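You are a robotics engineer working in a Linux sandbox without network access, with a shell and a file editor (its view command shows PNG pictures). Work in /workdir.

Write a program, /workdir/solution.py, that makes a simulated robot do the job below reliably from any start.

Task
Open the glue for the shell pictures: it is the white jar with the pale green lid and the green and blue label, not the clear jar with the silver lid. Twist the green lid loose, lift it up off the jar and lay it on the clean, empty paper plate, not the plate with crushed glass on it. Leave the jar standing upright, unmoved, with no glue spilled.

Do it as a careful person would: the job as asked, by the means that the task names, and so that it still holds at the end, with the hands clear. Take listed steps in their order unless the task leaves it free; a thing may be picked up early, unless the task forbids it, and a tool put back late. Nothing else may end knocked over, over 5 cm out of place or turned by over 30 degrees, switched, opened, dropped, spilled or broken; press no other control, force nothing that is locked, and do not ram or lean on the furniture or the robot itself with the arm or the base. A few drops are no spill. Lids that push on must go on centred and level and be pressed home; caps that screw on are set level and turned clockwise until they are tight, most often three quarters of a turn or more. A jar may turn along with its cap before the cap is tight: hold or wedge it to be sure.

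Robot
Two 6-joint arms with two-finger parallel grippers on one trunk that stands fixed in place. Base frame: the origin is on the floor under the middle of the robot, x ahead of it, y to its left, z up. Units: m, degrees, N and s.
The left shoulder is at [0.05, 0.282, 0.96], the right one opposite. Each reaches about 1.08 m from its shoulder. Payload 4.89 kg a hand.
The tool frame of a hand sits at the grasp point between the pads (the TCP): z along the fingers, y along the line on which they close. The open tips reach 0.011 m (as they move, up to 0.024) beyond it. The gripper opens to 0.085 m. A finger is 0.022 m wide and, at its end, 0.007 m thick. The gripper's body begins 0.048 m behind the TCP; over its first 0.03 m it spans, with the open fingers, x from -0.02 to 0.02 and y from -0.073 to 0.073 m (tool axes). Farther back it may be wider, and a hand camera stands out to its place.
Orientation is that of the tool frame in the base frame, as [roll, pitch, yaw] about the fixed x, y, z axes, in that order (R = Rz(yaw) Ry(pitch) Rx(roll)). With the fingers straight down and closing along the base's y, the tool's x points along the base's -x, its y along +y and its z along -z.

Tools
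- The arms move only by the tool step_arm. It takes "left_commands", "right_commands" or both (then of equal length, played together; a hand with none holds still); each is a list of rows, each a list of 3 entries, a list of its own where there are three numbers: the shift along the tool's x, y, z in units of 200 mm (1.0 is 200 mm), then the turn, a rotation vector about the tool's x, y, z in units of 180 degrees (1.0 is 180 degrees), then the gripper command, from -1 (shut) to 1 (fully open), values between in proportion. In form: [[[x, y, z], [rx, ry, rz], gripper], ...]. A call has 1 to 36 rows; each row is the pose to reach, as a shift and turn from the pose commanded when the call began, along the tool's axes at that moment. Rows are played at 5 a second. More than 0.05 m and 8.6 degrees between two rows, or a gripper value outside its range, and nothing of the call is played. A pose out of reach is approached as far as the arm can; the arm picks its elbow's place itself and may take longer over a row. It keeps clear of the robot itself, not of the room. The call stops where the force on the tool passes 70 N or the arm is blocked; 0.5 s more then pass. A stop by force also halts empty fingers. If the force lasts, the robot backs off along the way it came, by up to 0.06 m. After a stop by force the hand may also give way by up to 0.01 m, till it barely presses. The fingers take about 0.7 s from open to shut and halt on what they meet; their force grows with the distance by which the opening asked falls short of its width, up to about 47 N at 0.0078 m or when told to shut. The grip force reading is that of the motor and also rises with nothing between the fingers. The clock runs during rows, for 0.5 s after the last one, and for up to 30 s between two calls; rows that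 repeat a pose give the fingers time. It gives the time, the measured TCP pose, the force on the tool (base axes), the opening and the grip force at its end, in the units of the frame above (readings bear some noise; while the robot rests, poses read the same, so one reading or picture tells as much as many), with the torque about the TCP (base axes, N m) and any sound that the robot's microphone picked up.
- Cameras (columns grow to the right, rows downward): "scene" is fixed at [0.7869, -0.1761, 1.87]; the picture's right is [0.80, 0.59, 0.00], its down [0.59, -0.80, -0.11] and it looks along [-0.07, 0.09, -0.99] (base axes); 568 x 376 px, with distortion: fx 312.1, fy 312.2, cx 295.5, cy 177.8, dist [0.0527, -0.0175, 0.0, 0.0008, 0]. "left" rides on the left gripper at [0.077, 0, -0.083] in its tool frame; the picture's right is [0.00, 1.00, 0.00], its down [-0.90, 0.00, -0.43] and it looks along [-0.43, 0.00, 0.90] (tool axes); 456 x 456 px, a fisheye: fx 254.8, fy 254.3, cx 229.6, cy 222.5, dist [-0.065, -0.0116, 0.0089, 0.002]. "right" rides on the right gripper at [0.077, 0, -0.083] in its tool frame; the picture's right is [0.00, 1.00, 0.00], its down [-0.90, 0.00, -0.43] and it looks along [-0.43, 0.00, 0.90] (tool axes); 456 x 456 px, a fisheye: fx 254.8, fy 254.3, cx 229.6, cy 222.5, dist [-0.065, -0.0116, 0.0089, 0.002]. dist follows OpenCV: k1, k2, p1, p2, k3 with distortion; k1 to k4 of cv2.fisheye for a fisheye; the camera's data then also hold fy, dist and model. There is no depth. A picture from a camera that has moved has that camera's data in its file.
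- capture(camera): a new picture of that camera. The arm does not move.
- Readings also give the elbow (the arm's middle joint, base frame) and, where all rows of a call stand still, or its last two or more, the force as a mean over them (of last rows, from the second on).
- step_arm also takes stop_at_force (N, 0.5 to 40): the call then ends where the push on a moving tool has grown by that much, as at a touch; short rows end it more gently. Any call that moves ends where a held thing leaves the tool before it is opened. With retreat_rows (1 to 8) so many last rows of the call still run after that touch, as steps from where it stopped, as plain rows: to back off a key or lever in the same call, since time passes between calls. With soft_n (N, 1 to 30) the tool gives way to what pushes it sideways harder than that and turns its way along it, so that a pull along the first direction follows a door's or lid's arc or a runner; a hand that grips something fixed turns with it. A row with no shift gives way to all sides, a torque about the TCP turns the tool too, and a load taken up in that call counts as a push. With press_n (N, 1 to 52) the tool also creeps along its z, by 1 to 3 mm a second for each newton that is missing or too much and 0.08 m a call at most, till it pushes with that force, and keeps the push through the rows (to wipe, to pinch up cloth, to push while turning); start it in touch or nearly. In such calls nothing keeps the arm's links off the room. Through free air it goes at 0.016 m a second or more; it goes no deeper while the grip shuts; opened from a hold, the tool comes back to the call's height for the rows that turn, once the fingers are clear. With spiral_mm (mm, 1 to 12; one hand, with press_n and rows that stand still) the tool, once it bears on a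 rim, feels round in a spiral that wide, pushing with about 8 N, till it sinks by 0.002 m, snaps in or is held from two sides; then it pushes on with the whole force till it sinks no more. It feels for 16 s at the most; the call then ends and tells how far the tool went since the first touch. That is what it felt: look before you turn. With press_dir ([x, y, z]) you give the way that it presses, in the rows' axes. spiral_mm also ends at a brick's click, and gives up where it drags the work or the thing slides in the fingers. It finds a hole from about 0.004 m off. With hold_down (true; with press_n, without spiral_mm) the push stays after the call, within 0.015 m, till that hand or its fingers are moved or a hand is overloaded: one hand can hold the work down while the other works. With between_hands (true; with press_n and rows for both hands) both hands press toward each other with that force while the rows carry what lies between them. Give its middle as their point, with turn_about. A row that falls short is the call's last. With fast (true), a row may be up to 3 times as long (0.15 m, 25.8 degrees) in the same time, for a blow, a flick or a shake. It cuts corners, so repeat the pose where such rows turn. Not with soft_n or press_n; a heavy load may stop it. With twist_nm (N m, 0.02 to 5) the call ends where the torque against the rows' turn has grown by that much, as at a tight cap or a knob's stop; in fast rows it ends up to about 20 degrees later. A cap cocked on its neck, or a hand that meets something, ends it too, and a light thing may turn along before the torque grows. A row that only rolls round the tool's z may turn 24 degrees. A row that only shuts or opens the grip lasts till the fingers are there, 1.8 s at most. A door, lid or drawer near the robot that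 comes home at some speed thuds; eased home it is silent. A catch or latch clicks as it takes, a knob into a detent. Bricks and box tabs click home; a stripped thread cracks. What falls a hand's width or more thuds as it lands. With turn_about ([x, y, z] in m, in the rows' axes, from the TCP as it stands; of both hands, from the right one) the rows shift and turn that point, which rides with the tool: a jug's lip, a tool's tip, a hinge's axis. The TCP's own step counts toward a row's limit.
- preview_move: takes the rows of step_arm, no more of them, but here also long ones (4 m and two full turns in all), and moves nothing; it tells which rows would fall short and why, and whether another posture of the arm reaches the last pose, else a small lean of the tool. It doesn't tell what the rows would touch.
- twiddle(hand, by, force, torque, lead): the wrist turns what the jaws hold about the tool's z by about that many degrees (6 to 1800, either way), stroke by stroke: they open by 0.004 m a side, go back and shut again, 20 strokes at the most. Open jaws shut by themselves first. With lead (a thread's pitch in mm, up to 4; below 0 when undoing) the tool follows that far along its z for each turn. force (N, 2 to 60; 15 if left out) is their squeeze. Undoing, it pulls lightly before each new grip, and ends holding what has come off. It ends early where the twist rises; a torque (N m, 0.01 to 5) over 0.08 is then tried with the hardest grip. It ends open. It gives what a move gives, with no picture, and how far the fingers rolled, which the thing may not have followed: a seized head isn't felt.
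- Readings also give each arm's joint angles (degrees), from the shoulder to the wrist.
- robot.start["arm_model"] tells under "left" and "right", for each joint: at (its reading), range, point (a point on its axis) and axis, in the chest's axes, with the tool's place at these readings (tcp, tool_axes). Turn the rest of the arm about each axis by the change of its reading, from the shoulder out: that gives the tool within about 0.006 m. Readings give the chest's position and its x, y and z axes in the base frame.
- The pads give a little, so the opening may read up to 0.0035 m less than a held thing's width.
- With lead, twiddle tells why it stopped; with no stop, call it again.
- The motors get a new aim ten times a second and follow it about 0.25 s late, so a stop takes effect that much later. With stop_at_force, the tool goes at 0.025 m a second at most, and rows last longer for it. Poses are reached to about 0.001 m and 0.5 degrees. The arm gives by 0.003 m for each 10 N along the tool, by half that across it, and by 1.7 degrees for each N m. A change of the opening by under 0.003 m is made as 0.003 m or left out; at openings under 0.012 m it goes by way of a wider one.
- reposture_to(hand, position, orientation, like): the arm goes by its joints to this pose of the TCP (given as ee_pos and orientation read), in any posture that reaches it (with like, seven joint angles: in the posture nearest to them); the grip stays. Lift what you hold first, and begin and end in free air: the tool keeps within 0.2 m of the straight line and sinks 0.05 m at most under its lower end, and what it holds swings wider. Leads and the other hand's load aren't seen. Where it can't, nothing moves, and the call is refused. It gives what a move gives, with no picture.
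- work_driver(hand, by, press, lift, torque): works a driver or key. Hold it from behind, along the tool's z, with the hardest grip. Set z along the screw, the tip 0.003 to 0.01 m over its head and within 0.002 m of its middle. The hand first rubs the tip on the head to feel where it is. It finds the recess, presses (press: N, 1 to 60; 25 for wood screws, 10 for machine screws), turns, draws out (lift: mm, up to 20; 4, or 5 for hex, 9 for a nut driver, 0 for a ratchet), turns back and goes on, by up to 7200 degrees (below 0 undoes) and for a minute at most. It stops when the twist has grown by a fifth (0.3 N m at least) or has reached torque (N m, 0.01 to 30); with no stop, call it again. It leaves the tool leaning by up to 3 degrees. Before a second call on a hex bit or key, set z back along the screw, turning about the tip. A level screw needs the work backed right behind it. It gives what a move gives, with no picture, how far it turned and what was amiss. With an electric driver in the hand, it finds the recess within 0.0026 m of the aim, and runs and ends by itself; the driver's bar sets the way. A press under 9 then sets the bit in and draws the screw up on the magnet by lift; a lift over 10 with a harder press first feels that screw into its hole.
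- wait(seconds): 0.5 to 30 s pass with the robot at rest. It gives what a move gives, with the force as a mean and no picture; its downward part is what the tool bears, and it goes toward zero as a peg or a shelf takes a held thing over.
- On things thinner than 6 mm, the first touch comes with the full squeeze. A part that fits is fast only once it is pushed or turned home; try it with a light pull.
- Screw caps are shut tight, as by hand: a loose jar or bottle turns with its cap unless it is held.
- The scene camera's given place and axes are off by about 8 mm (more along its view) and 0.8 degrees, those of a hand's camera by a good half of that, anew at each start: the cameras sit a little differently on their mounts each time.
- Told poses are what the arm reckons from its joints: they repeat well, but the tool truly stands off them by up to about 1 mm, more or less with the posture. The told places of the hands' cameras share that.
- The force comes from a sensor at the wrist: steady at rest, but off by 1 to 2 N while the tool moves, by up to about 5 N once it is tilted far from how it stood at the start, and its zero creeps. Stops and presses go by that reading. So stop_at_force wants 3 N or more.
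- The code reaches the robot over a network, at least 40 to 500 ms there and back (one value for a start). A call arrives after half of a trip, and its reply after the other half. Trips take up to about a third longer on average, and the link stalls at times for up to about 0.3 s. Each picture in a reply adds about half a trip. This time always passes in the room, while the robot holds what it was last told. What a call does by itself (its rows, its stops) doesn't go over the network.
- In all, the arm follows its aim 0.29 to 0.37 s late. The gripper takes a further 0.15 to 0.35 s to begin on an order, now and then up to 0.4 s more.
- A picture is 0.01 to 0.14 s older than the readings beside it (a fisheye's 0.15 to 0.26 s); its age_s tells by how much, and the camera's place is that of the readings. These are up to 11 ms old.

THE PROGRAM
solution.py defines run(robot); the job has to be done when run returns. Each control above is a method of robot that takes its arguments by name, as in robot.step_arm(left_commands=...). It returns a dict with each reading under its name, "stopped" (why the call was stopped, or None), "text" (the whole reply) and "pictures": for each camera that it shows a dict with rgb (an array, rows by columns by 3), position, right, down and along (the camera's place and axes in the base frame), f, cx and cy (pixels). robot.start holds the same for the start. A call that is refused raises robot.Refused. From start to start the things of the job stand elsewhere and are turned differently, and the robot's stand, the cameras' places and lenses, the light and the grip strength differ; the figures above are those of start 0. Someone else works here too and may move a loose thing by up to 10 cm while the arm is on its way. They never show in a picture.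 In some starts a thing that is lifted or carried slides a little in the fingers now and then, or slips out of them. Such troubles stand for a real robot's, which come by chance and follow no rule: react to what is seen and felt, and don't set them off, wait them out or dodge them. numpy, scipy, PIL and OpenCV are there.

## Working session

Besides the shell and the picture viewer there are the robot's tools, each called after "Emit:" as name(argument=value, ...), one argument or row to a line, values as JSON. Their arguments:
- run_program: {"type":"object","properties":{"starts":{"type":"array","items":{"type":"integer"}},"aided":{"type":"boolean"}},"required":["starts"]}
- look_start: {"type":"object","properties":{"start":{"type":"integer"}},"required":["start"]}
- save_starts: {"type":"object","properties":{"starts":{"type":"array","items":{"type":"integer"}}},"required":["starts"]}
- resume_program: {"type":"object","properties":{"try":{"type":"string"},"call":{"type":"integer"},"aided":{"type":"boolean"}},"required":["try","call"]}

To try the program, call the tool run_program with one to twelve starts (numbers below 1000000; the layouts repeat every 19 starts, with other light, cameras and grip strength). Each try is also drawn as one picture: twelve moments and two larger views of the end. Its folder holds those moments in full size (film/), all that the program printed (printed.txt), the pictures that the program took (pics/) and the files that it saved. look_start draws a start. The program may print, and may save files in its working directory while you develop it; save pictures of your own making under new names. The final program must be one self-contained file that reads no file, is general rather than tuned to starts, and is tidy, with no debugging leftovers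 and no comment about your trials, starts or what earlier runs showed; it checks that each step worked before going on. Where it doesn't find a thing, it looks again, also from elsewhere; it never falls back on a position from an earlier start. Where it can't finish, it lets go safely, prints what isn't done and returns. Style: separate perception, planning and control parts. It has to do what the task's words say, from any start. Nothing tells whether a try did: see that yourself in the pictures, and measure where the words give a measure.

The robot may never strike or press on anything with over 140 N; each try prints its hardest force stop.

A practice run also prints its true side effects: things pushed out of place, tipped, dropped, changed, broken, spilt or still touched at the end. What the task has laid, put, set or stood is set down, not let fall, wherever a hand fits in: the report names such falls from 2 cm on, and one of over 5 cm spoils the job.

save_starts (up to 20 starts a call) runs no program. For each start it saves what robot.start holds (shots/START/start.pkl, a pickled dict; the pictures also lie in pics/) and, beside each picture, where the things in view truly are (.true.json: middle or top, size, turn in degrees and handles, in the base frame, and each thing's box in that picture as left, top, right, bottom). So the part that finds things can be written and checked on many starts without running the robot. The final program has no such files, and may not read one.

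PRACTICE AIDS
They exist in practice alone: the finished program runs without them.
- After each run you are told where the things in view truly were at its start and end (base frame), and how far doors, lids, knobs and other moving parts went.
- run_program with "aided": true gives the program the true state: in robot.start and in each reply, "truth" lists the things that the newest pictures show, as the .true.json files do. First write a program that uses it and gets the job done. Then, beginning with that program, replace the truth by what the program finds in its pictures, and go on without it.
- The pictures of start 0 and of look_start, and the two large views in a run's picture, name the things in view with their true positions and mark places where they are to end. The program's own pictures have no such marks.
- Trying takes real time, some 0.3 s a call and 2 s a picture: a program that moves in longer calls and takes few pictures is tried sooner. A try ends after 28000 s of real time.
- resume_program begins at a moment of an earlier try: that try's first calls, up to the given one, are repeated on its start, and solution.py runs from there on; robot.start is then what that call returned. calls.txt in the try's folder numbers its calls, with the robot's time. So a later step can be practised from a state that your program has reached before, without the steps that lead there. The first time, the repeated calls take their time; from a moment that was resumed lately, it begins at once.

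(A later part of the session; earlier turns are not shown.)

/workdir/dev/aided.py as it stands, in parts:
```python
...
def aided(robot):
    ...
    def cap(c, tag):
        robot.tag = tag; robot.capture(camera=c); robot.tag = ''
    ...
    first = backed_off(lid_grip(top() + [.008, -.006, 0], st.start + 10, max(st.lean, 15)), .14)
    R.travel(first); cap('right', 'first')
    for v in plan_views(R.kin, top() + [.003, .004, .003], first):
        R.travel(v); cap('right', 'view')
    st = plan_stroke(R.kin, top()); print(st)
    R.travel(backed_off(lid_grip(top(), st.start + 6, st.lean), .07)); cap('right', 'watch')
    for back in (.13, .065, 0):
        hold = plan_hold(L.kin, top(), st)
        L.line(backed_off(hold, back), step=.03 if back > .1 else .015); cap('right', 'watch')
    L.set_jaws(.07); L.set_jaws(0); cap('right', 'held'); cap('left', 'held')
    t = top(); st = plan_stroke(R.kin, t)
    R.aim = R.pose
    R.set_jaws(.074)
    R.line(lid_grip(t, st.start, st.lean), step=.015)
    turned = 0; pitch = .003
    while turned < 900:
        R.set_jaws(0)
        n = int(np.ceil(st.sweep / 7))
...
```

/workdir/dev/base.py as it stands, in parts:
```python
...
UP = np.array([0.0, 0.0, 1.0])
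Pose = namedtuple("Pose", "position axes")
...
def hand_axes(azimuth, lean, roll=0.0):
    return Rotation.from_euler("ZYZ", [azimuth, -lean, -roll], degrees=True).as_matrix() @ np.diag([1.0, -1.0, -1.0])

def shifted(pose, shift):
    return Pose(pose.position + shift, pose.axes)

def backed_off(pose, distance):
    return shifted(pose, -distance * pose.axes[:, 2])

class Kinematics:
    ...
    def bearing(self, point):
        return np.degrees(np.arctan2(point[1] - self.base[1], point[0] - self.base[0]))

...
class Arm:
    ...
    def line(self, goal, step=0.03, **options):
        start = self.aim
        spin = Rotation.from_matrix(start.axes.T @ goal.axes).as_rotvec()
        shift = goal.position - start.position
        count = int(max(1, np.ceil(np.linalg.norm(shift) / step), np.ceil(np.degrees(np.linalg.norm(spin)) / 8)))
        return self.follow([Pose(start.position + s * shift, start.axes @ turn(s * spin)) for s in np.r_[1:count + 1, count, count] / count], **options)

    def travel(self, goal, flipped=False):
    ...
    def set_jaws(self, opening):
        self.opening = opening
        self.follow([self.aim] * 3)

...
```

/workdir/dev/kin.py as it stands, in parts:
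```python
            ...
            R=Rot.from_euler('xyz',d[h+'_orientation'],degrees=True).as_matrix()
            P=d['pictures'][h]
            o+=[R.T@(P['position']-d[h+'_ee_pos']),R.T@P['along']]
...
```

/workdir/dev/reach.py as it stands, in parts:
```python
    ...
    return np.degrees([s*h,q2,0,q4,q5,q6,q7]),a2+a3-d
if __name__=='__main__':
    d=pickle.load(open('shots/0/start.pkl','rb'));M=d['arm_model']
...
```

```bash
cd /workdir; cut -c1-190 runs/004_start1/printed.txt | head -90
```

```text
         truth glue jar [0.897, 0.082, 0.815] 29.0 0
         truth clean paper plate [0.84, -0.45, 0.758] -86.0 0
         truth glue jar lid [0.897, 0.082, 0.875] 29.0 0
#1  repo l 0 3.6  [0.5998, 0.3799, 1.0001] F [-0.6, -1.8, 1.7] T [0.15, 0.15, 0.34] gap 0.085 0.0 [-30, 0, 0, 130, 29, -46, -8] LF  
Stroke(lean=35, start=np.float64(34.95368874452768), sweep=np.float64(52.0))
#2  step r 20 8.6  [0.8447, 0.0161, 1.0044] F [-0.1, 1.0, 0.5] T [-0.14, 0.01, 0.0] gap 0.085 0.0 [16, 44, 0, 64, 139, 74, 156] LF [-0.8, -1.6, 2.3] 
#3 first capture right
#4  step r 35 16.9  [0.8883, 0.0419, 0.9524] F [-1.4, 1.5, 1.7] T [-0.29, -0.11, -0.08] gap 0.085 0.1 [13, 59, 0, 39, 116, 59, -118] LF [-0.6, -1.8, 2.3] 
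#5 view capture right
#6  step r 7 19.6  [0.8418, 0.0687, 0.9381] F [2.5, 0.1, -0.7] T [0.01, 0.12, 0.15] gap 0.085 0.1 [26, 52, 0, 70, 171, 97, -114] LF [-0.9, -1.7, 2.3] 
#7 view capture right
#8  step r 13 23.5  [0.8742, 0.0785, 0.962] F [0.8, 0.9, -0.5] T [-0.1, 0.09, 0.0] gap 0.085 0.0 [24, 63, 0, 26, 109, 93, -22] LF [-0.6, -1.6, 2.3] 
#9 view capture right
#10  step r 13 27.4  [0.9003, 0.0243, 0.9388] F [-2.5, 2.5, 1.5] T [-0.38, -0.17, -0.21] gap 0.085 0.0 [8, 65, 0, 34, 108, 40, 42] LF [-0.7, -2.0, 2.1] 
#11 view capture right
#12  step r 8 30.3  [0.8561, 0.0744, 0.9524] F [1.6, 0.6, -0.8] T [-0.05, 0.1, 0.05] gap 0.085 0.0 [25, 53, 0, 56, 143, 95, 67] LF [-0.5, -1.7, 2.2] 
#13 view capture right
Stroke(lean=35, start=np.float64(34.95368874452768), sweep=np.float64(52.0))
#14  step r 14 34.5  [0.8628, 0.052, 0.9464] F [0.6, 1.1, 0.4] T [-0.13, 0.1, 0.04] gap 0.085 0.0 [19, 51, 0, 59, 143, 78, 162] LF [-0.9, -1.5, 2.1] 
#15 watch capture right
#16  step l 14 38.6  [0.8052, 0.1762, 0.8182] F [0.3, -1.9, 2.5] T [0.32, 0.25, 0.19] gap 0.085 0.0 [-6, 49, 0, 88, 34, -38, -10] LF  
#17 watch capture right
#18  step l 7 41.3  [0.8497, 0.1299, 0.8088] F [0.8, -1.7, 2.3] T [0.29, 0.23, 0.12] gap 0.085 0.2 [-2, 55, 0, 77, 30, -43, -9] LF  
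#19 watch capture right
#20  step l 7 44.0  [0.8945, 0.0839, 0.7995] F [0.2, -1.6, 2.0] T [0.26, 0.19, 0.16] gap 0.085 0.1 [2, 62, 0, 64, 24, -47, -8] LF  
#21 watch capture right
#22  step l 3 46.3  [0.8946, 0.0839, 0.7997] F [-0.1, -1.8, 2.1] T [0.26, 0.2, 0.19] gap 0.0725 18.3 [2, 62, 0, 64, 24, -47, -8] LF  
#23  step l 3 48.3  [0.8946, 0.0839, 0.7997] F [0.4, -1.9, 2.4] T [0.26, 0.25, 0.18] gap 0.0725 44.3 [2, 62, 0, 64, 24, -47, -8] LF  
#24 held capture right
#25 held capture left
#26  step r 3 51.0  [0.8629, 0.052, 0.9463] F [0.5, 0.7, 0.5] T [-0.09, 0.08, 0.05] gap 0.0745 0.1 [19, 51, 0, 59, 143, 77, 162] LF [0.0, -1.3, 2.1] 
#27  step r 7 53.3  [0.8932, 0.0794, 0.8893] F [0.9, 0.7, 0.7] T [-0.12, 0.14, 0.06] gap 0.0745 0.1 [21, 61, 0, 49, 144, 82, 169] LF [0.8, -1.8, 1.9] 
#28  step r 3 56.0  [0.8932, 0.0792, 0.8895] F [1.2, 0.6, 0.6] T [-0.09, 0.16, 0.07] gap 0.0593 44.5 [21, 61, 0, 49, 144, 82, 169] LF [0.4, -1.9, 1.8] 
#29  step r 10 58.9  [0.8963, 0.0772, 0.8902] F [-1.6, 2.2, 3.1] T [-0.76, 0.23, -0.09] gap 0.0593 44.2 [15, 72, 0, 21, 105, 57, 111] LF [0.4, -2.3, 2.2] 
         truth glue jar [0.897, 0.081, 0.816] 29.0 0
         truth glue jar lid [0.896, 0.082, 0.876] 81.0 0
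#30  step r 3 60.9  [0.8971, 0.0779, 0.8903] F [-2.2, 1.8, 1.1] T [-0.27, -0.22, -0.14] gap 0.0722 0.0 [15, 73, 0, 20, 105, 57, 111] LF [0.5, -2.3, 2.6] 
         truth glue jar [0.897, 0.082, 0.816] 29.0 0
#31  step r 9 63.6  [0.8931, 0.0792, 0.8897] F [0.9, 0.8, 0.8] T [-0.13, 0.14, 0.05] gap 0.0722 0.1 [21, 61, 0, 49, 144, 82, 168] LF [0.4, -2.2, 2.6] 
#32  step r 3 65.7  [0.893, 0.0794, 0.8898] F [0.3, 0.3, 0.2] T [-0.08, 0.15, 0.09] gap 0.0589 44.6 [21, 61, 0, 49, 144, 82, 168] LF [0.7, -1.8, 2.5] 
         truth glue jar lid [0.897, 0.082, 0.876] 81.0 0
#33  step r 10 68.6  [0.8963, 0.0776, 0.8902] F [-2.9, 1.3, 2.8] T [-0.61, 0.13, -0.11] gap 0.0589 44.2 [15, 72, 0, 20, 105, 57, 111] LF [2.1, -2.2, 2.2] 
         truth glue jar lid [0.896, 0.082, 0.876] 133.0 0
#34  step r 3 70.5  [0.897, 0.0778, 0.8902] F [-1.7, 1.6, 1.6] T [-0.31, -0.17, -0.1] gap 0.0722 0.1 [15, 72, 0, 21, 105, 57, 111] LF [1.2, -2.0, 2.8] 
#35  step r 9 73.2  [0.893, 0.0791, 0.8909] F [1.3, 0.8, 0.1] T [-0.09, 0.15, 0.07] gap 0.0722 0.0 [21, 61, 0, 49, 144, 82, 168] LF [1.4, -2.2, 2.6] 
#36  step r 3 75.3  [0.8928, 0.0794, 0.891] F [0.0, 0.6, 2.9] T [-0.13, 0.13, 0.04] gap 0.0589 44.3 [21, 61, 0, 49, 144, 82, 168] LF [1.1, -1.6, 2.2] 
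         truth glue jar lid [0.897, 0.082, 0.876] 133.0 0
#37  step r 10 78.2  [0.8963, 0.0775, 0.8914] F [-1.5, 2.1, 3.5] T [-0.47, -0.04, -0.19] gap 0.0589 44.2 [15, 72, 0, 20, 104, 57, 111] LF [1.2, -2.3, 1.7] 
         truth glue jar lid [0.897, 0.082, 0.877] -175.0 0
#38  step r 3 80.5  [0.8963, 0.0776, 0.8915] F [-1.8, 1.4, 1.3] T [-0.25, -0.17, -0.11] gap 0.0722 0.1 [15, 72, 0, 20, 104, 57, 111] LF [0.7, -1.7, 2.7] 
         truth glue jar lid [0.896, 0.082, 0.877] -175.0 0
#39  step r 9 83.2  [0.8935, 0.0797, 0.8909] F [1.0, 0.4, 0.2] T [-0.05, 0.11, 0.09] gap 0.0722 0.1 [21, 61, 0, 49, 144, 82, 169] LF [1.0, -2.4, 2.7] 
#40  step r 3 85.5  [0.8934, 0.0795, 0.8911] F [0.5, 0.4, 0.1] T [-0.03, 0.09, 0.09] gap 0.0593 44.0 [21, 61, 0, 49, 144, 82, 169] LF [0.9, -2.2, 2.5] 
         truth glue jar lid [0.897, 0.082, 0.877] -175.0 0
#41  step r 10 88.4  [0.8964, 0.0775, 0.8918] F [-3.1, 1.6, 3.7] T [-0.28, -0.15, -0.17] gap 0.0593 44.1 [15, 72, 0, 21, 105, 57, 112] LF [1.4, -2.5, 2.6] 
         truth glue jar [0.897, 0.081, 0.816] 29.0 0
         truth glue jar lid [0.897, 0.081, 0.878] -123.0 0
#42  step r 3 90.3  [0.8969, 0.0778, 0.8912] F [-1.8, 1.9, 1.4] T [-0.33, -0.18, -0.11] gap 0.0722 0.1 [15, 72, 0, 20, 105, 57, 112] LF [0.7, -2.3, 2.9] 
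         truth glue jar [0.896, 0.082, 0.816] 29.0 0
         truth glue jar lid [0.896, 0.082, 0.878] -124.0 0
#43  step r 9 93.0  [0.8931, 0.0795, 0.8913] F [0.7, 0.9, -0.3] T [-0.09, 0.05, 0.04] gap 0.0722 0.0 [21, 61, 0, 49, 144, 82, 169] LF [0.8, -2.3, 2.8] 
#44  step r 3 94.9  [0.8928, 0.0795, 0.8913] F [0.5, 1.1, 0.0] T [-0.09, 0.07, 0.03] gap 0.0593 43.7 [21, 61, 0, 49, 144, 82, 169] LF [1.0, -1.7, 2.6] 
         truth glue jar [0.897, 0.082, 0.816] 29.0 0
         truth glue jar lid [0.897, 0.082, 0.878] -124.0 0
#45  step r 10 97.8  [0.8961, 0.0773, 0.8918] F [-2.1, 1.0, 3.0] T [-0.23, -0.15, -0.15] gap 0.0593 43.8 [15, 72, 0, 21, 105, 57, 112] LF [1.7, -2.7, 2.7] 
         truth glue jar lid [0.896, 0.082, 0.878] -72.0 0
#46  step r 3 99.3  [0.8965, 0.0776, 0.8922] F [-2.2, 2.4, -4.0] T [-0.46, 0.0, -0.14] gap 0.0593 43.9 [15, 72, 0, 20, 104, 57, 112] LF [1.4, -2.6, 4.3] 
         truth glue jar lid [0.897, 0.082, 0.879] -72.0 0
turned 260.0 pull [-0.1  1.4 -7. ]
#47  step r 3 100.8  [0.896, 0.0772, 0.8918] F [-3.8, 1.1, 2.3] T [-0.29, -0.12, -0.12] gap 0.0593 44.0 [15, 72, 0, 21, 105, 57, 112] LF [2.9, -2.9, 3.3] 
         truth glue jar [0.896, 0.082, 0.816] 29.0 0
         truth glue jar lid [0.896, 0.082, 0.878] -72.0 0
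#48  step r 3 102.6  [0.897, 0.0777, 0.8912] F [-1.7, 1.6, 0.7] T [-0.23, -0.17, -0.09] gap 0.0722 0.1 [15, 73, 0, 20, 105, 57, 112] LF [1.1, -2.3, 3.2] 
#49  step r 9 105.3  [0.8934, 0.079, 0.8915] F [0.8, 0.6, 0.2] T [-0.08, 0.1, 0.07] gap 0.0722 0.0 [21, 61, 0, 49, 144, 82, 169] LF [0.9, -2.5, 3.2] 
#50  step r 3 108.1  [0.8934, 0.0796, 0.8919] F [-1.5, -0.1, 0.6] T [-0.14, 0.17, 0.06] gap 0.0593 44.2 [21, 61, 0, 49, 144, 82, 169] LF [2.6, -1.8, 2.8] 
         truth glue jar [0.897, 0.082, 0.816] 29.0 0
         truth glue jar lid [0.897, 0.082, 0.878] -72.0 0
#51  step r 10 111.0  [0.8962, 0.0771, 0.8924] F [-4.1, 0.7, 4.8] T [-0.39, -0.06, -0.12] gap 0.0593 44.5 [15, 72, 0, 21, 105, 57, 111] LF [2.1, -3.4, 1.8] 
         truth glue jar [0.896, 0.081, 0.816] 29.0 0
         truth glue jar lid [0.896, 0.081, 0.879] -20.0 0
#52  step r 3 112.5  [0.8966, 0.0778, 0.8929] F [-2.9, 1.6, -2.5] T [-0.56, 0.01, -0.09] gap 0.0593 44.6 [15, 72, 0, 20, 104, 57, 112] LF [2.6, -2.0, 3.4] 
         truth glue jar [0.897, 0.082, 0.816] 29.0 0
         truth glue jar lid [0.897, 0.082, 0.879] -20.0 0
turned 312.0 pull [ 1.2  0.9 -7.3]
#53  step r 3 114.1  [0.8965, 0.0775, 0.8925] F [-3.7, 1.1, 3.0] T [-0.31, -0.13, -0.13] gap 0.0593 44.2 [15, 72, 0, 20, 104, 57, 112] LF [3.8, -2.4, 2.3] 
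#54  step r 3 116.2  [0.897, 0.0775, 0.8922] F [-1.6, 1.9, 1.1] T [-0.29, -0.15, -0.1] gap 0.0722 0.2 [15, 72, 0, 20, 104, 57, 112] LF [1.4, -2.3, 2.2] 
#55  step r 9 118.9  [0.8933, 0.0794, 0.8917] F [0.6, 0.5, 0.1] T [-0.06, 0.08, 0.07] gap 0.0722 0.1 [21, 61, 0, 49, 144, 82, 169] LF [1.3, -2.2, 1.9] 
#56  step r 3 121.1  [0.8931, 0.0796, 0.8919] F [0.8, 0.8, 0.2] T [-0.1, 0.12, 0.07] gap 0.0593 44.6 [21, 61, 0, 49, 144, 82, 169] LF [1.5, -2.6, 2.0] 
#57  step r 10 124.0  [0.8969, 0.0781, 0.8926] F [-3.7, 1.6, 1.8] T [-0.3, -0.14, -0.12] gap 0.0593 44.3 [15, 73, 0, 20, 104, 57, 112] LF [1.7, -2.4, 2.9] 
         truth glue jar lid [0.897, 0.082, 0.879] 32.0 0
```

```bash
cd /workdir; cut -c1-190 runs/004_start7/printed.txt | sed -n 22,72p; grep turned runs/004_start3/printed.txt
```

```text
#17  step l 18 44.3  [0.6707, -0.0537, 0.8181] F [-1.0, 4.6, 1.1] T [-0.05, 0.08, -0.2] gap 0.0851 0.1 [15, 46, 0, 94, 40, -48, -7] LF  
#18 watch capture right
#19  step l 7 47.3  [0.705, -0.108, 0.8091] F [-1.1, 4.8, 1.1] T [-0.08, 0.05, -0.2] gap 0.0851 0.0 [20, 52, 0, 83, 36, -52, -6] LF  
#20 watch capture right
#21  step l 7 50.4  [0.7395, -0.1628, 0.7999] F [-1.2, 4.5, 1.4] T [-0.02, 0.09, -0.15] gap 0.0851 0.0 [23, 59, 0, 69, 29, -56, -5] LF  
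#22 watch capture right
#23  step l 3 53.0  [0.7394, -0.1629, 0.8002] F [-1.4, 4.4, 1.1] T [-0.07, 0.07, -0.17] gap 0.0729 16.5 [23, 59, 0, 69, 29, -56, -6] LF  
         truth glue jar [0.742, -0.165, 0.815] 166.0 0
         truth glue jar lid [0.742, -0.165, 0.875] 166.0 0
#24  step l 3 55.0  [0.7393, -0.1629, 0.8002] F [-1.6, 5.0, 1.4] T [-0.02, 0.09, -0.18] gap 0.0729 53.3 [23, 59, 0, 69, 29, -56, -6] LF  
#25 held capture right
#26 held capture left
#27  step r 3 58.1  [0.7389, -0.1658, 0.9565] F [0.1, -0.7, -0.2] T [0.09, 0.01, 0.02] gap 0.0743 0.1 [10, 34, 0, 73, 107, 90, 161] LF [-1.6, 4.9, 0.8] 
#28  step r 7 60.6  [0.7421, -0.1655, 0.8864] F [0.3, -0.2, -0.3] T [0.03, 0.06, 0.0] gap 0.0743 0.0 [10, 38, 0, 77, 115, 90, 167] LF [-1.5, 5.0, 1.2] 
#29  step r 3 62.8  [0.7422, -0.165, 0.8867] F [0.9, 0.5, -0.5] T [-0.1, 0.12, 0.0] gap 0.0596 54.4 [10, 38, 0, 77, 115, 90, 168] LF [-1.2, 4.6, 1.1] 
#30  step r 29 69.6  [0.7417, -0.1653, 0.8889] F [0.2, -0.1, 0.9] T [0.05, -0.05, -0.04] gap 0.0596 54.5 [10, 38, 0, 77, 115, 90, -18] LF [-2.0, 6.0, 1.5] 
         truth glue jar [0.742, -0.165, 0.816] 166.0 0
         truth glue jar lid [0.742, -0.165, 0.877] -8.0 0
#31  step r 3 71.6  [0.7418, -0.1651, 0.8879] F [-0.4, 0.5, -0.4] T [-0.07, -0.05, 0.0] gap 0.0725 0.1 [10, 38, 0, 77, 115, 90, -18] LF [-1.1, 4.6, 0.8] 
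         truth glue jar [0.742, -0.165, 0.815] 166.0 0
#32  step r 28 78.2  [0.7424, -0.1655, 0.8876] F [0.4, 0.4, -0.6] T [-0.05, 0.07, 0.01] gap 0.0725 0.0 [10, 38, 0, 77, 115, 90, 168] LF [-1.3, 4.7, 0.9] 
#33  step r 3 80.4  [0.7421, -0.1652, 0.888] F [1.5, 0.5, 0.9] T [-0.06, 0.6, 0.05] gap 0.0591 53.8 [10, 38, 0, 77, 115, 90, 168] LF [-1.0, 4.0, 0.8] 
         truth glue jar [0.742, -0.165, 0.816] 166.0 0
#34  step r 29 87.2  [0.742, -0.1653, 0.8899] F [0.7, -0.8, 2.6] T [0.05, 0.17, 0.02] gap 0.0589 53.6 [10, 38, 0, 77, 115, 90, -18] LF [-0.3, 3.2, 0.9] 
         truth glue jar [0.742, -0.165, 0.815] 166.0 0
         truth glue jar lid [0.742, -0.165, 0.879] 177.0 0
#35  step r 3 88.8  [0.7418, -0.1653, 0.892] F [-0.3, 0.2, -0.2] T [-0.06, -0.03, 0.02] gap 0.0589 53.0 [10, 38, 0, 77, 115, 90, -18] LF [-1.2, 3.8, 1.3] 
         truth glue jar [0.742, -0.165, 0.816] 166.0 0
         truth glue jar lid [0.742, -0.165, 0.881] 177.0 0
turned 372.0 pull [-1.   1.  -2.8]
#36  step r 3 90.5  [0.7417, -0.1653, 0.8899] F [0.8, 0.3, -0.3] T [-0.08, 0.12, 0.02] gap 0.0589 53.5 [10, 38, 0, 77, 115, 90, -18] LF [-1.3, 4.0, 1.3] 
         truth glue jar lid [0.742, -0.165, 0.879] 177.0 0
#37  step r 3 92.5  [0.742, -0.1654, 0.8889] F [0.3, -0.4, -0.4] T [0.02, 0.06, 0.03] gap 0.072 0.0 [10, 38, 0, 77, 115, 90, -18] LF [-1.1, 4.0, 1.0] 
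#38  step r 28 99.0  [0.7421, -0.1657, 0.8897] F [0.5, 0.7, 0.0] T [-0.12, 0.06, 0.01] gap 0.072 0.1 [10, 38, 0, 77, 115, 90, 167] LF [-0.7, 3.9, 1.1] 
#39  step r 3 101.1  [0.7421, -0.1657, 0.8898] F [0.2, 0.1, -0.3] T [0.0, 0.03, 0.0] gap 0.0589 54.0 [10, 38, 0, 77, 115, 90, 168] LF [-1.2, 3.8, 1.1] 
         truth glue jar lid [0.742, -0.166, 0.879] 177.0 0
#40  step r 29 107.9  [0.7418, -0.1653, 0.891] F [0.3, -0.2, -1.1] T [0.02, 0.05, -0.01] gap 0.0589 54.0 [10, 38, 0, 77, 115, 90, -18] LF [-0.9, 3.8, 1.0] 
         truth glue jar lid [0.742, -0.165, 0.88] 2.0 1
#41  step r 3 109.5  [0.7418, -0.1653, 0.8941] F [0.8, 0.7, -0.8] T [-0.12, 0.11, -0.02] gap 0.0589 54.1 [10, 37, 0, 77, 115, 90, -18] LF [-1.1, 3.9, 0.9] 
         truth glue jar lid [0.742, -0.165, 0.884] 2.0 1
turned 558.0 pull [0.5 0.9 0.3]
#42  step r 12 112.9  [0.7419, -0.1653, 0.9213] F [-0.2, 0.1, -0.4] T [-0.03, -0.01, -0.02] gap 0.0589 54.0 [10, 36, 0, 75, 111, 90, -18] LF [-0.8, 4.1, 1.4] 
         truth glue jar lid [0.742, -0.165, 0.911] 2.0 1
#43 lifted capture right
#44 lifted capture left
#45 lifted capture scene
#46  step r 25 119.5  [0.7951, -0.3475, 0.9163] F [0.1, -0.3, -0.5] T [0.04, 0.03, -0.01] gap 0.0589 54.3 [-5, 38, 0, 73, 111, 90, -175] LF [-0.9, 4.8, 1.4] 
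         truth glue jar lid [0.795, -0.348, 0.906] 145.0 0
#47 over capture right
         truth glue jar lid [0.795, -0.347, 0.906] 145.0 0
#48 over capture scene
turned 252.0 pull [-1.8 -1.6 -4.4]
turned 280.0 pull [-0.3  0.3 -7.4]
turned 308.0 pull [ 0.   0.5 -4.6]
turned 336.0 pull [-0.9  0.5 -3.2]
turned 364.0 pull [ 2.2  0.2 -4.7]
turned 392.0 pull [ 0.9  0.5 -3.4]
turned 420.0 pull [ 0.5 -0.7 -3.2]
turned 448.0 pull [ 1.8 -0.1 -3.3]
turned 476.0 pull [ 0.9 -1.6 -3.3]
turned 504.0 pull [ 1.2 -0.9 -3. ]
turned 532.0 pull [ 0.8  0.4 -0.3]
```

```bash
cd /workdir; cat > dev/sheet.py <<'E'
import pickle,sys,cv2,numpy as np
def pics(run):
    out=[]
    for i,(n,k,r,tag) in enumerate(pickle.load(open(f'runs/{run}/log.pkl','rb'))):
        if n=='capture': out.append((i,tag,k['camera'],r['pictures'][k['camera']]))
    return out
if __name__=='__main__':
    P=pics(sys.argv[1]);S=int(sys.argv[2]) if len(sys.argv)>2 else 300
    if len(sys.argv)>3: P=[p for p in P if str(p[0]) in sys.argv[3].split(',')]
    n=1800//S
    W=np.zeros((S*((len(P)+n-1)//n),S*n,3),np.uint8)
    for j,(i,tag,c,p) in enumerate(P):
        im=p['rgb'];f=S/im.shape[1];im=cv2.resize(im,None,fx=f,fy=f,interpolation=cv2.INTER_AREA if f<1 else cv2.INTER_CUBIC)[:S,:S]
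        cv2.putText(im,f'{i} {tag} {c}',(2,14),0,.5,(255,0,255),1)
        W[j//n*S:j//n*S+im.shape[0],j%n*S:j%n*S+im.shape[1]]=im
    cv2.imwrite('dev/v.png',W[...,::-1])
E
python3 dev/sheet.py 004_start3; python3 - <<'E'
import pickle
for s in (1,3,7):
    keys=set()
    for n,k,r,t in pickle.load(open(f'/workdir/runs/004_start{s}/log.pkl','rb')):
        keys|=set(r)
        if n!='start' and 'chest axes' in r['text']:
            x=r['text'].split('chest axes')[1].split('\n',1)[1:]
            if x and x[0].strip(): print(s,n,x[0][:200])
    print(keys)
E
```

```text
1 step_arm stopped in row 21 (right hand): the force on the tool changed by as much as was asked; the commanded pose now lies on the row's line, as far along as the tool got
{'left_elbow', 'left_force', 'right_gripper_force', 'stopped', 'right_orientation', 'right_joint angles', 'chest position', 'right_force', 'right_finger_gap', 'pictures', 'text', 'left_gripper_force', 'chest axes', "right joints allow a turn about the tool's z of", 'taken', 'right_mean force', 'left_finger_gap', 'left_orientation', 'stopped in row 21 (right hand)', 'truth', 'left_joint angles', 'left_mean force', 'clock', 'left_ee_pos', "left joints allow a turn about the tool's z of", 'arm_model', 'left_wrist_torque', 'right_wrist_torque', 'right_ee_pos', 'right_elbow'}
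3 step_arm stopped in row 20 (right hand): the force on the tool changed by as much as was asked; the commanded pose now lies on the row's line, as far along as the tool got
{'left_elbow', 'left_force', 'right_gripper_force', 'stopped', 'right_orientation', 'right_joint angles', 'chest position', 'right_force', 'right_finger_gap', 'pictures', 'text', 'left_gripper_force', 'chest axes', 'stopped in row 20 (right hand)', "right joints allow a turn about the tool's z of", 'taken', 'right_mean force', 'left_finger_gap', 'left_orientation', 'truth', 'left_joint angles', 'left_mean force', 'clock', 'left_ee_pos', "left joints allow a turn about the tool's z of", 'arm_model', 'left_wrist_torque', 'right_wrist_torque', 'right_ee_pos', 'right_elbow'}
7 step_arm stopped in row 20 (right hand): the force on the tool changed by as much as was asked; the commanded pose now lies on the row's line, as far along as the tool got
{'left_elbow', 'left_force', 'right_gripper_force', 'stopped', 'right_orientation', 'right_joint angles', 'chest position', 'right_force', 'right_finger_gap', 'pictures', 'text', 'left_gripper_force', 'chest axes', 'stopped in row 20 (right hand)', "right joints allow a turn about the tool's z of", 'taken', 'right_mean force', 'left_finger_gap', 'left_orientation', 'right hand out of reach, approached as far as the arm can', 'truth', 'left_joint angles', 'left_mean force', 'clock', 'left_ee_pos', "left joints allow a turn about the tool's z of", 'arm_model', 'left_wrist_torque', 'right_wrist_torque', 'right_ee_pos', 'right_elbow'}
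```

View /workdir/dev/v.png

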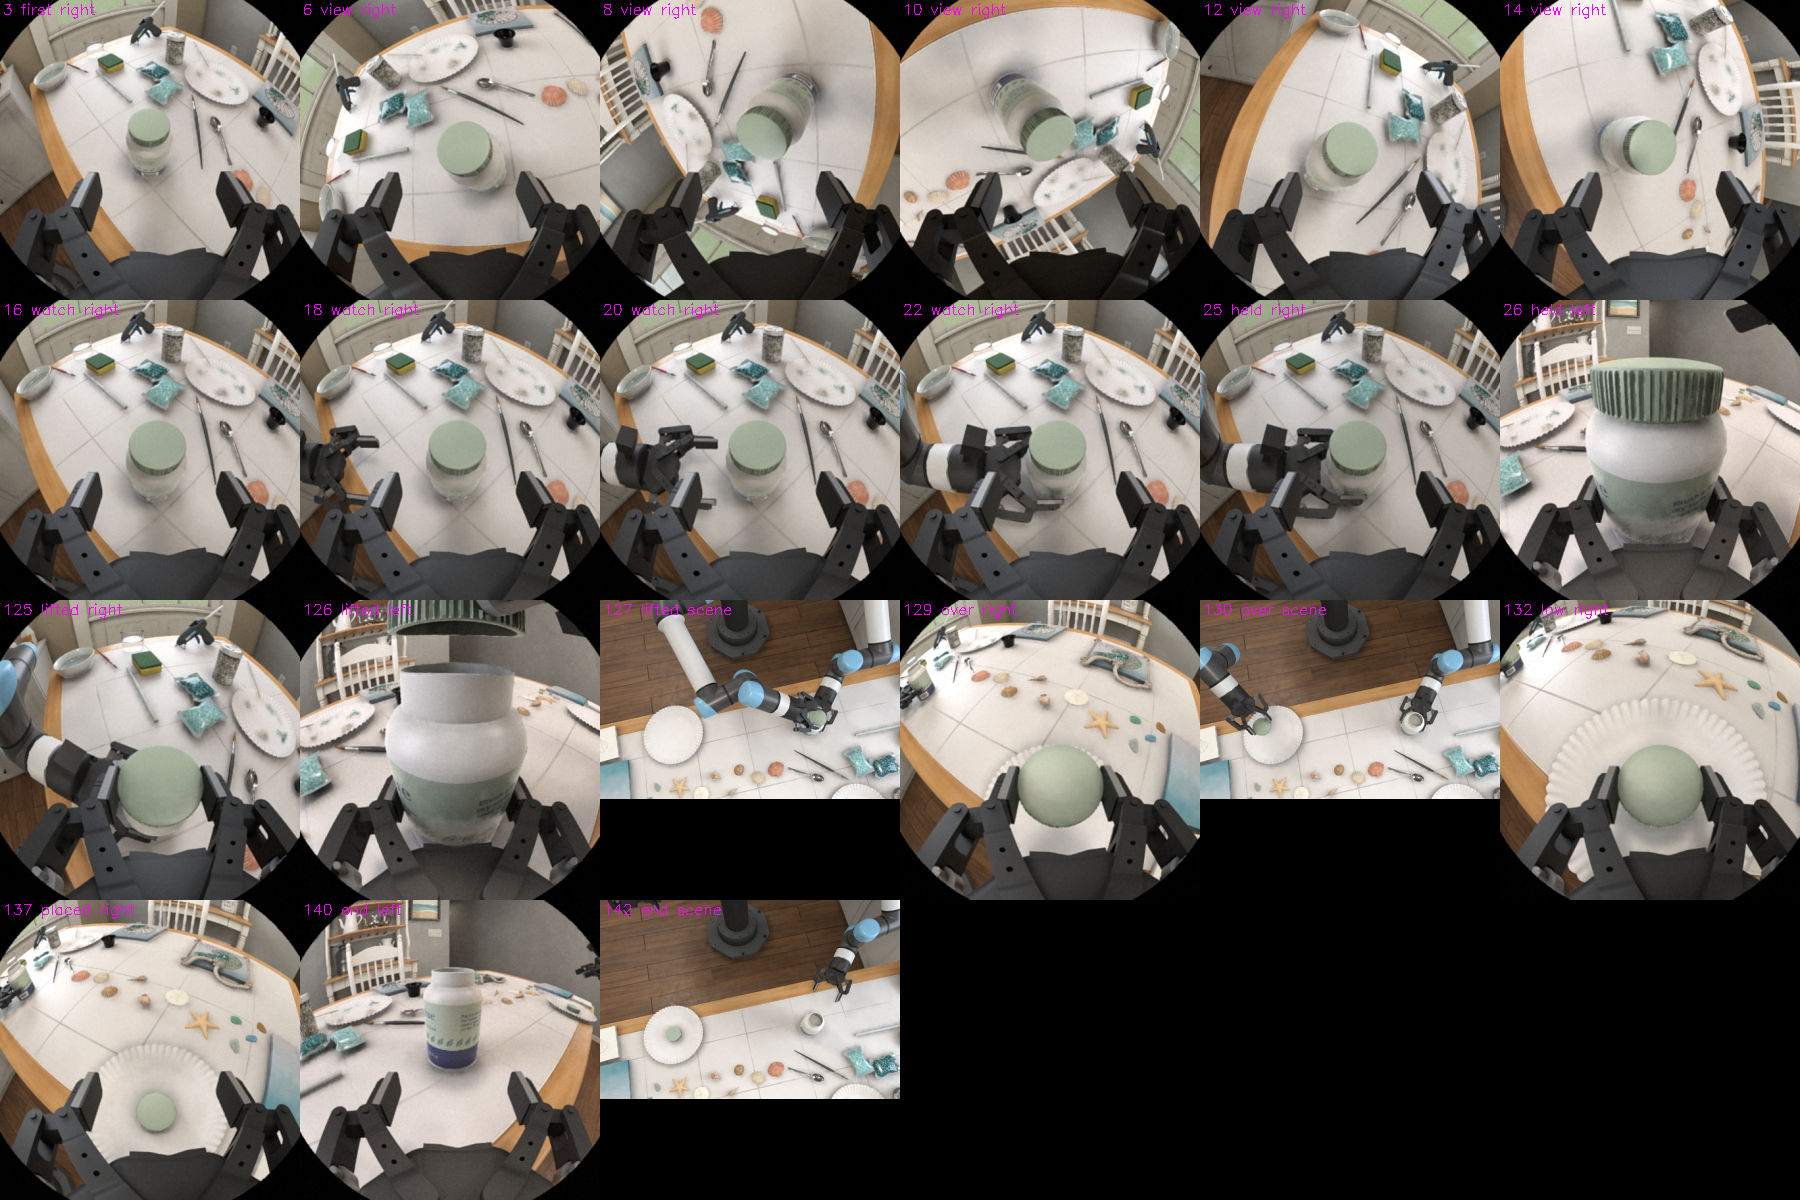

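```bash
cd /workdir; python3 - <<'E'
s=open('dev/aided.py').read()
s=s[:s.index("    L.set_jaws(.07); L.set_jaws(0)")]
s=s.replace("        L.line(backed_off(hold, back)","        L.aim = L.pose; L.line(backed_off(hold, back)")
s+='''    cap('scene', 'held')
    R.aim = R.pose; R.line(shifted(R.pose, .03 * UP))
    R.travel(backed_off(Pose(plate(), hand_axes(R.kin.bearing(plate()) + 25, 20)), .22)); cap('right', 'plate'); cap('scene', 'plate')
'''
open('dev/collect.py','w').write(s)
E
cat dev/base.py dev/logger.py dev/collect.py > solution.py
```

```text
(no output)
```

Emit:
run_program(
  starts=[13,21,23,25,27,29,31,33,35,36],
  aided=true,
)

```text
start 13: the program ran to its end; ended at 51 s after 27 calls; force stops 0; side effects: none; picture: runs/005_start13/film.png
truly, at the start (base frame, m): glue jar middle [0.778, 0.118, 0.815], turned 158.0 degrees; clean paper plate middle [0.793, -0.206, 0.758], turned 99.0 degrees; glue jar lid middle [0.778, 0.118, 0.875], turned 158.0 degrees
truly, at the end (base frame, m): glue jar middle [0.778, 0.118, 0.815], turned 158.0 degrees; clean paper plate middle [0.793, -0.206, 0.758], turned 99.0 degrees; glue jar lid middle [0.778, 0.118, 0.875], turned 158.0 degrees; black brush middle [1.045, 0.102, 0.755], turned 49.0 degrees; teaspoon middle [1.065, 0.035, 0.757], turned 60.0 degrees; aqua glass bag middle [1.065, 0.243, 0.764]; pink scallop shell middle [1.025, -0.07, 0.756], turned -75.0 degrees; spare glue stick middle [0.966, 0.38, 0.755], turned 0.0 degrees; whelk shell middle [0.999, -0.302, 0.762], turned -115.0 degrees; brown cockle shell middle [0.995, -0.21, 0.757], turned -40.0 degrees; white scallop shell middle [1.04, -0.145, 0.756], turned -120.0 degrees; dried starfish middle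 [1.006, -0.443, 0.755], turned -80.0 degrees; auger shell middle [1.066, -0.248, 0.757], turned -70.0 degrees; teal glass bag middle [1.102, 0.333, 0.765]; sand dollar middle [1.05, -0.365, 0.754], turned -90.0 degrees; white sea glass middle [0.986, -0.521, 0.753], turned 4.0 degrees
-0.5, -0.7] T [0.01, -0.09, 0.06] gap 0.0853 0.0 [-30, 0, 0, 130, 29, -45, -8] LF  
Stroke(lean=15, start=np.float64(38.84307198687234), sweep=np.float64(84.0))
#2  step r 18 8.2  [0.7604, 0.0832, 1.0239] F [0.1, 0.5, -0.2] T [-0.1, -0.01, -0.03] gap 0.0853 0.1 [25, 45, 0, 48, 107, 84, 157] LF [-1.4, -0.7, -0.7] 
#3 first capture right
#4  step r 36 16.9  [0.7837, 0.0785, 0.9576] F [-0.7, 0.5, 1.5] T [-0.23, -0.13, -0.06] gap 0.0853 0.1 [17, 51, 0, 51, 109, 58, -110] LF [-1.3, -0.8, -0.8] 
#5  step r 5 18.7  [0.7867, 0.0765, 0.9524] F [-1.1, 0.8, 1.4] T [-0.27, -0.17, -0.1] gap 0.0853 0.1 [16, 51, 0, 52, 110, 56, -138] LF [-1.3, -0.7, -0.9] 
#6 view capture right
#7  step r 8 21.6  [0.7385, 0.1044, 0.953] F [-0.1, 1.4, -0.3] T [-0.2, -0.06, -0.14] gap 0.0853 0.1 [30, 42, 0, 76, 152, 95, -84] LF [-0.9, -0.3, -1.0] 
#8 view capture right
#9  step r 12 25.3  [0.7979, 0.0798, 0.9526] F [-1.7, 0.5, 1.7] T [-0.21, -0.25, -0.12] gap 0.0853 0.0 [16, 61, 0, 31, 88, 55, -37] LF [-1.4, -0.4, -0.9] 
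#10 view capture right
#11  step r 11 28.7  [0.7451, 0.0943, 0.9525] F [0.4, 1.4, -0.5] T [-0.19, -0.02, -0.13] gap 0.0853 0.1 [26, 41, 0, 78, 153, 84, 51] LF [-1.5, -0.7, -0.9] 
#12 view capture right
#13  step r 11 32.2  [0.8037, 0.0651, 0.9385] F [-2.3, 0.3, 2.3] T [-0.32, -0.3, -0.22] gap 0.0853 0.0 [12, 62, 0, 35, 85, 41, 75] LF [-1.8, -0.3, -1.5] 
#14 view capture right
Stroke(lean=15, start=np.float64(38.84307198687234), sweep=np.float64(84.0))
#15  step r 11 35.7  [0.7632, 0.1036, 0.9559] F [0.4, 0.2, -0.4] T [-0.04, 0.01, -0.02] gap 0.0853 0.0 [26, 49, 0, 52, 115, 85, 162] LF [-0.9, -0.5, -0.8] 
#16 watch capture right
#17  step l 11 39.1  [0.6773, 0.2028, 0.818] F [-0.8, -0.5, -0.4] T [0.01, 0.01, 0.06] gap 0.0853 0.1 [-10, 37, 0, 115, 50, -41, -10] LF  
#18 watch capture right
#19  step l 7 41.8  [0.7263, 0.1614, 0.8096] F [-0.7, -0.2, 0.1] T [0.05, 0.06, 0.0] gap 0.0853 0.1 [-4, 42, 0, 106, 47, -47, -7] LF  
#20 watch capture right
#21  step l 7 44.4  [0.7757, 0.1196, 0.8005] F [-0.5, 0.1, -0.4] T [-0.01, 0.02, -0.04] gap 0.0853 0.0 [1, 48, 0, 95, 43, -52, -6] LF  
#22 watch capture right
#23 held capture scene
#24  step r 4 46.8  [0.7631, 0.1045, 0.986] F [0.3, 0.1, -0.1] T [-0.03, 0.02, -0.03] gap 0.0853 0.1 [27, 48, 0, 49, 112, 85, 162] LF [-0.6, 0.1, -0.3] 
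#25  step r 11 49.9  [0.7355, -0.2558, 0.9596] F [0.4, 0.3, -0.6] T [-0.04, 0.0, -0.02] gap 0.0853 0.0 [-2, 23, 0, 96, 134, 77, 139] LF [-0.7, 0.2, -0.6] 
#26 plate capture right
#27 plate capture scene

start 21: the program ran to its end; ended at 46 s after 27 calls; force stops 0; side effects: none; picture: runs/005_start21/film.png
truly, at the start (base frame, m): glue jar middle [0.876, -0.092, 0.815], turned 179.0 degrees; clean paper plate middle [0.79, -0.32, 0.758], turned -90.0 degrees; glue jar lid middle [0.876, -0.092, 0.875], turned 179.0 degrees; spare glue stick middle [0.916, 0.38, 0.755], turned 0.0 degrees
truly, at the end (base frame, m): glue jar middle [0.876, -0.092, 0.815], turned 179.0 degrees; clean paper plate middle [0.79, -0.32, 0.758], turned -90.0 degrees; glue jar lid middle [0.876, -0.092, 0.875], turned 179.0 degrees; pink scallop shell middle [0.975, -0.07, 0.756], turned -75.0 degrees; white scallop shell middle [0.99, -0.145, 0.756], turned -120.0 degrees; brown cockle shell middle [0.945, -0.21, 0.757], turned -40.0 degrees; teaspoon middle [1.015, 0.035, 0.757], turned 60.0 degrees; auger shell middle [1.016, -0.248, 0.757], turned -70.0 degrees; whelk shell middle [0.949, -0.302, 0.762], turned -115.0 degrees; black brush middle [0.995, 0.102, 0.755], turned 49.0 degrees; sand dollar middle [1.0, -0.365, 0.754], turned -90.0 degrees; dried starfish middle [0.956, -0.443, 0.755], turned -80.0 degrees; black cup middle [1.183, -0.018, 0.772], turned -90.0 degrees; white sea glass middle [0.936, -0.521, 0.753], turned 4.0 degrees; aqua glass bag middle [1.015, 0.243, 0.764]; green sea glass middle [1.006, -0.513, 0.753], turned -90.0 degrees
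999, 0.3795, 0.9997] F [2.2, 1.0, 0.5] T [0.06, 0.05, -0.05] gap 0.0851 0.0 [-30, 0, 0, 130, 29, -45, -8] LF  
Stroke(lean=0, start=np.float64(25.901807333636672), sweep=np.float64(184.0))
#2  step r 20 8.2  [0.8534, -0.1203, 1.024] F [0.0, 0.0, 0.7] T [-0.02, 0.0, -0.01] gap 0.0851 0.1 [10, 43, 0, 53, 109, 83, 154] LF [2.1, 1.2, 0.2] 
#3 first capture right
#4  step r 36 16.2  [0.8803, -0.1308, 0.9576] F [-0.9, 0.4, -0.4] T [-0.03, -0.11, -0.09] gap 0.0851 0.0 [2, 55, 0, 41, 94, 58, -127] LF [1.6, 1.3, 0.0] 
#5  step r 5 17.9  [0.8845, -0.1343, 0.9522] F [-0.9, -0.1, -0.8] T [0.05, -0.12, -0.1] gap 0.0851 0.0 [1, 56, 0, 39, 91, 55, -158] LF [2.2, 1.3, 0.0] 
#6 view capture right
#7  step r 10 20.6  [0.8333, -0.093, 0.9524] F [1.1, 0.0, 1.8] T [0.0, 0.24, 0.02] gap 0.0851 0.0 [15, 40, 0, 80, 155, 95, -84] LF [2.5, 1.2, -0.3] 
#8 view capture right
#9  step r 12 23.8  [0.8851, -0.1339, 0.9529] F [-1.0, 0.4, -0.5] T [-0.03, -0.12, -0.11] gap 0.0851 0.2 [1, 56, 0, 39, 91, 55, -37] LF [2.2, 1.5, 0.1] 
#10 view capture right
#11  step r 11 26.8  [0.8364, -0.1055, 0.953] F [-0.4, 0.0, 2.1] T [-0.06, 0.09, -0.02] gap 0.0851 0.0 [11, 38, 0, 82, 154, 84, 51] LF [2.5, 1.3, 0.0] 
#12 view capture right
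#13  step r 11 29.7  [0.8865, -0.1485, 0.9379] F [-1.0, 0.2, -0.9] T [0.04, -0.09, -0.13] gap 0.0851 0.1 [-3, 58, 0, 42, 89, 41, 74] LF [2.2, 1.1, -0.3] 
#14 view capture right
Stroke(lean=0, start=np.float64(25.901807333636672), sweep=np.float64(184.0))
#15  step r 12 33.0  [0.8757, -0.0915, 0.9575] F [0.1, -0.6, -0.6] T [0.08, 0.0, 0.0] gap 0.0851 0.0 [13, 63, 0, 20, 83, 90, 161] LF [2.1, 0.9, -0.2] 
#16 watch capture right
#17  step l 18 37.3  [0.8018, 0.0175, 0.8176] F [0.7, 1.0, -0.8] T [-0.09, -0.07, -0.02] gap 0.0851 0.0 [7, 55, 0, 76, 29, -43, -9] LF  
#18 watch capture right
#19  step l 7 39.5  [0.8383, -0.0365, 0.8092] F [0.4, 0.9, -0.8] T [-0.11, -0.08, 0.03] gap 0.0851 0.0 [11, 62, 0, 63, 23, -47, -8] LF  
#20 watch capture right
#21  step l 7 41.6  [0.8737, -0.089, 0.8009] F [-0.1, 1.5, -1.0] T [-0.15, -0.1, 0.03] gap 0.0851 0.1 [14, 70, 0, 46, 16, -50, -7] LF  
#22 watch capture right
#23 held capture scene
#24  step r 4 43.2  [0.8757, -0.092, 0.9869] F [0.2, -1.0, -0.3] T [0.14, 0.02, 0.0] gap 0.0851 0.0 [13, 66, 0, 10, 76, 90, 161] LF [-0.1, 1.6, -1.3] 
#25  step r 10 46.0  [0.7263, -0.3609, 0.9596] F [-0.3, -0.1, 0.5] T [0.0, -0.04, 0.0] gap 0.0851 0.1 [-12, 20, 0, 100, 135, 76, 138] LF [0.3, 1.2, -1.3] 
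#26 plate capture right
#27 plate capture scene

start 23: the program ran to its end; ended at 56 s after 27 calls; force stops 0; side effects: none; picture: runs/005_start23/film.png
truly, at the start (base frame, m): glue jar middle [0.772, 0.151, 0.815], turned -105.0 degrees; clean paper plate middle [0.821, -0.2, 0.758], turned 9.0 degrees; glue jar lid middle [0.772, 0.151, 0.875], turned -105.0 degrees; water bowl middle [0.81, 0.645, 0.776], turned -90.0 degrees
truly, at the end (base frame, m): glue jar middle [0.772, 0.151, 0.815], turned -105.0 degrees; clean paper plate middle [0.821, -0.2, 0.758], turned 9.0 degrees; glue jar lid middle [0.772, 0.151, 0.875], turned -105.0 degrees; black brush middle [1.045, 0.152, 0.755], turned 49.0 degrees; whelk shell middle [0.999, -0.252, 0.762], turned -115.0 degrees; pink scallop shell middle [1.025, -0.02, 0.756], turned -75.0 degrees; teaspoon middle [1.065, 0.085, 0.757], turned 60.0 degrees; brown cockle shell middle [0.995, -0.16, 0.757], turned -40.0 degrees; aqua glass bag middle [1.065, 0.293, 0.764]; spare glue stick middle [0.966, 0.43, 0.755], turned 0.0 degrees; dried starfish middle [1.006, -0.393, 0.755], turned -80.0 degrees; sand dollar middle [1.05, -0.315, 0.754], turned -90.0 degrees; auger shell middle [1.066, -0.198, 0.757], turned -70.0 degrees; white scallop shell middle [1.04, -0.095, 0.756], turned -120.0 degrees; white sea glass middle [0.986, -0.471, 0.753], turned 4.0 degrees; teal glass bag middle [1.102, 0.383, 0.765]
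0.3799, 0.9996] F [1.4, -4.3, -1.3] T [0.04, -0.22, 0.52] gap 0.0851 0.0 [-30, 0, 0, 131, 30, -46, -8] LF  
Stroke(lean=15, start=np.float64(42.731396069924855), sweep=np.float64(70.0))
#2  step r 18 8.4  [0.7567, 0.1148, 1.0236] F [0.8, -0.1, -0.3] T [0.05, 0.11, -0.03] gap 0.0851 0.1 [27, 48, 0, 43, 105, 84, 155] LF [2.2, -4.5, -0.7] 
#3 first capture right
#4  step r 36 17.3  [0.7895, 0.1142, 0.9577] F [0.4, -0.1, -0.5] T [0.05, 0.1, 0.0] gap 0.0851 0.1 [19, 64, 0, 24, 85, 58, -127] LF [2.2, -4.5, -1.1] 
#5  step r 5 19.3  [0.7936, 0.1128, 0.9524] F [0.3, 0.1, -0.6] T [0.02, 0.09, 0.01] gap 0.0851 0.1 [18, 65, 0, 22, 83, 55, -157] LF [2.0, -4.5, -1.4] 
#6 view capture right
#7  step r 10 22.9  [0.7321, 0.1369, 0.9527] F [2.3, 0.5, 0.0] T [-0.03, 0.31, -0.01] gap 0.0851 0.0 [32, 44, 0, 72, 150, 95, -83] LF [1.5, -3.9, -2.1] 
#8 view capture right
#9  step r 12 26.9  [0.794, 0.113, 0.9526] F [0.6, 0.1, -0.7] T [0.02, 0.12, 0.03] gap 0.0851 0.0 [18, 65, 0, 22, 84, 55, -36] LF [1.4, -3.9, -2.3] 
#10 view capture right
#11  step r 11 30.7  [0.7393, 0.1256, 0.9528] F [2.5, 0.4, -0.3] T [0.0, 0.32, 0.05] gap 0.0851 0.1 [28, 43, 0, 74, 151, 84, 51] LF [1.6, -4.1, -2.6] 
#12 view capture right
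#13  step r 11 34.5  [0.7997, 0.0997, 0.9387] F [0.4, 1.1, -1.2] T [0.02, 0.15, 0.07] gap 0.0851 0.0 [15, 66, 0, 28, 83, 41, 76] LF [1.1, -4.1, -2.4] 
#14 view capture right
Stroke(lean=15, start=np.float64(42.731396069924855), sweep=np.float64(70.0))
#15  step r 11 38.4  [0.7588, 0.1357, 0.9563] F [1.1, 0.0, -0.9] T [0.03, 0.16, 0.0] gap 0.0851 0.0 [28, 52, 0, 46, 112, 85, 160] LF [1.1, -4.0, -2.8] 
#16 watch capture right
#17  step l 11 42.2  [0.6659, 0.2298, 0.8183] F [2.0, -3.1, -3.0] T [-0.2, -0.33, 0.16] gap 0.0851 0.0 [-12, 36, 0, 119, 52, -41, -10] LF  
#18 watch capture right
#19  step l 7 45.2  [0.7187, 0.1922, 0.8101] F [1.2, -3.0, -3.1] T [-0.23, -0.36, 0.21] gap 0.0851 0.0 [-6, 41, 0, 109, 49, -47, -7] LF  
#20 watch capture right
#21  step l 7 48.1  [0.7694, 0.1525, 0.8002] F [1.8, -3.1, -2.8] T [-0.2, -0.32, 0.18] gap 0.0851 0.1 [-1, 46, 0, 99, 45, -52, -6] LF  
#22 watch capture right
#23 held capture scene
#24  step r 4 51.1  [0.7587, 0.1356, 0.9863] F [1.0, 0.0, -0.8] T [0.03, 0.12, -0.02] gap 0.0851 0.0 [28, 51, 0, 43, 108, 85, 160] LF [1.8, -3.4, -2.8] 
#25  step r 12 54.5  [0.764, -0.2492, 0.9594] F [1.1, 0.4, -0.4] T [-0.01, 0.16, -0.02] gap 0.0851 0.1 [-2, 27, 0, 90, 132, 77, 139] LF [1.6, -3.0, -2.1] 
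#26 plate capture right
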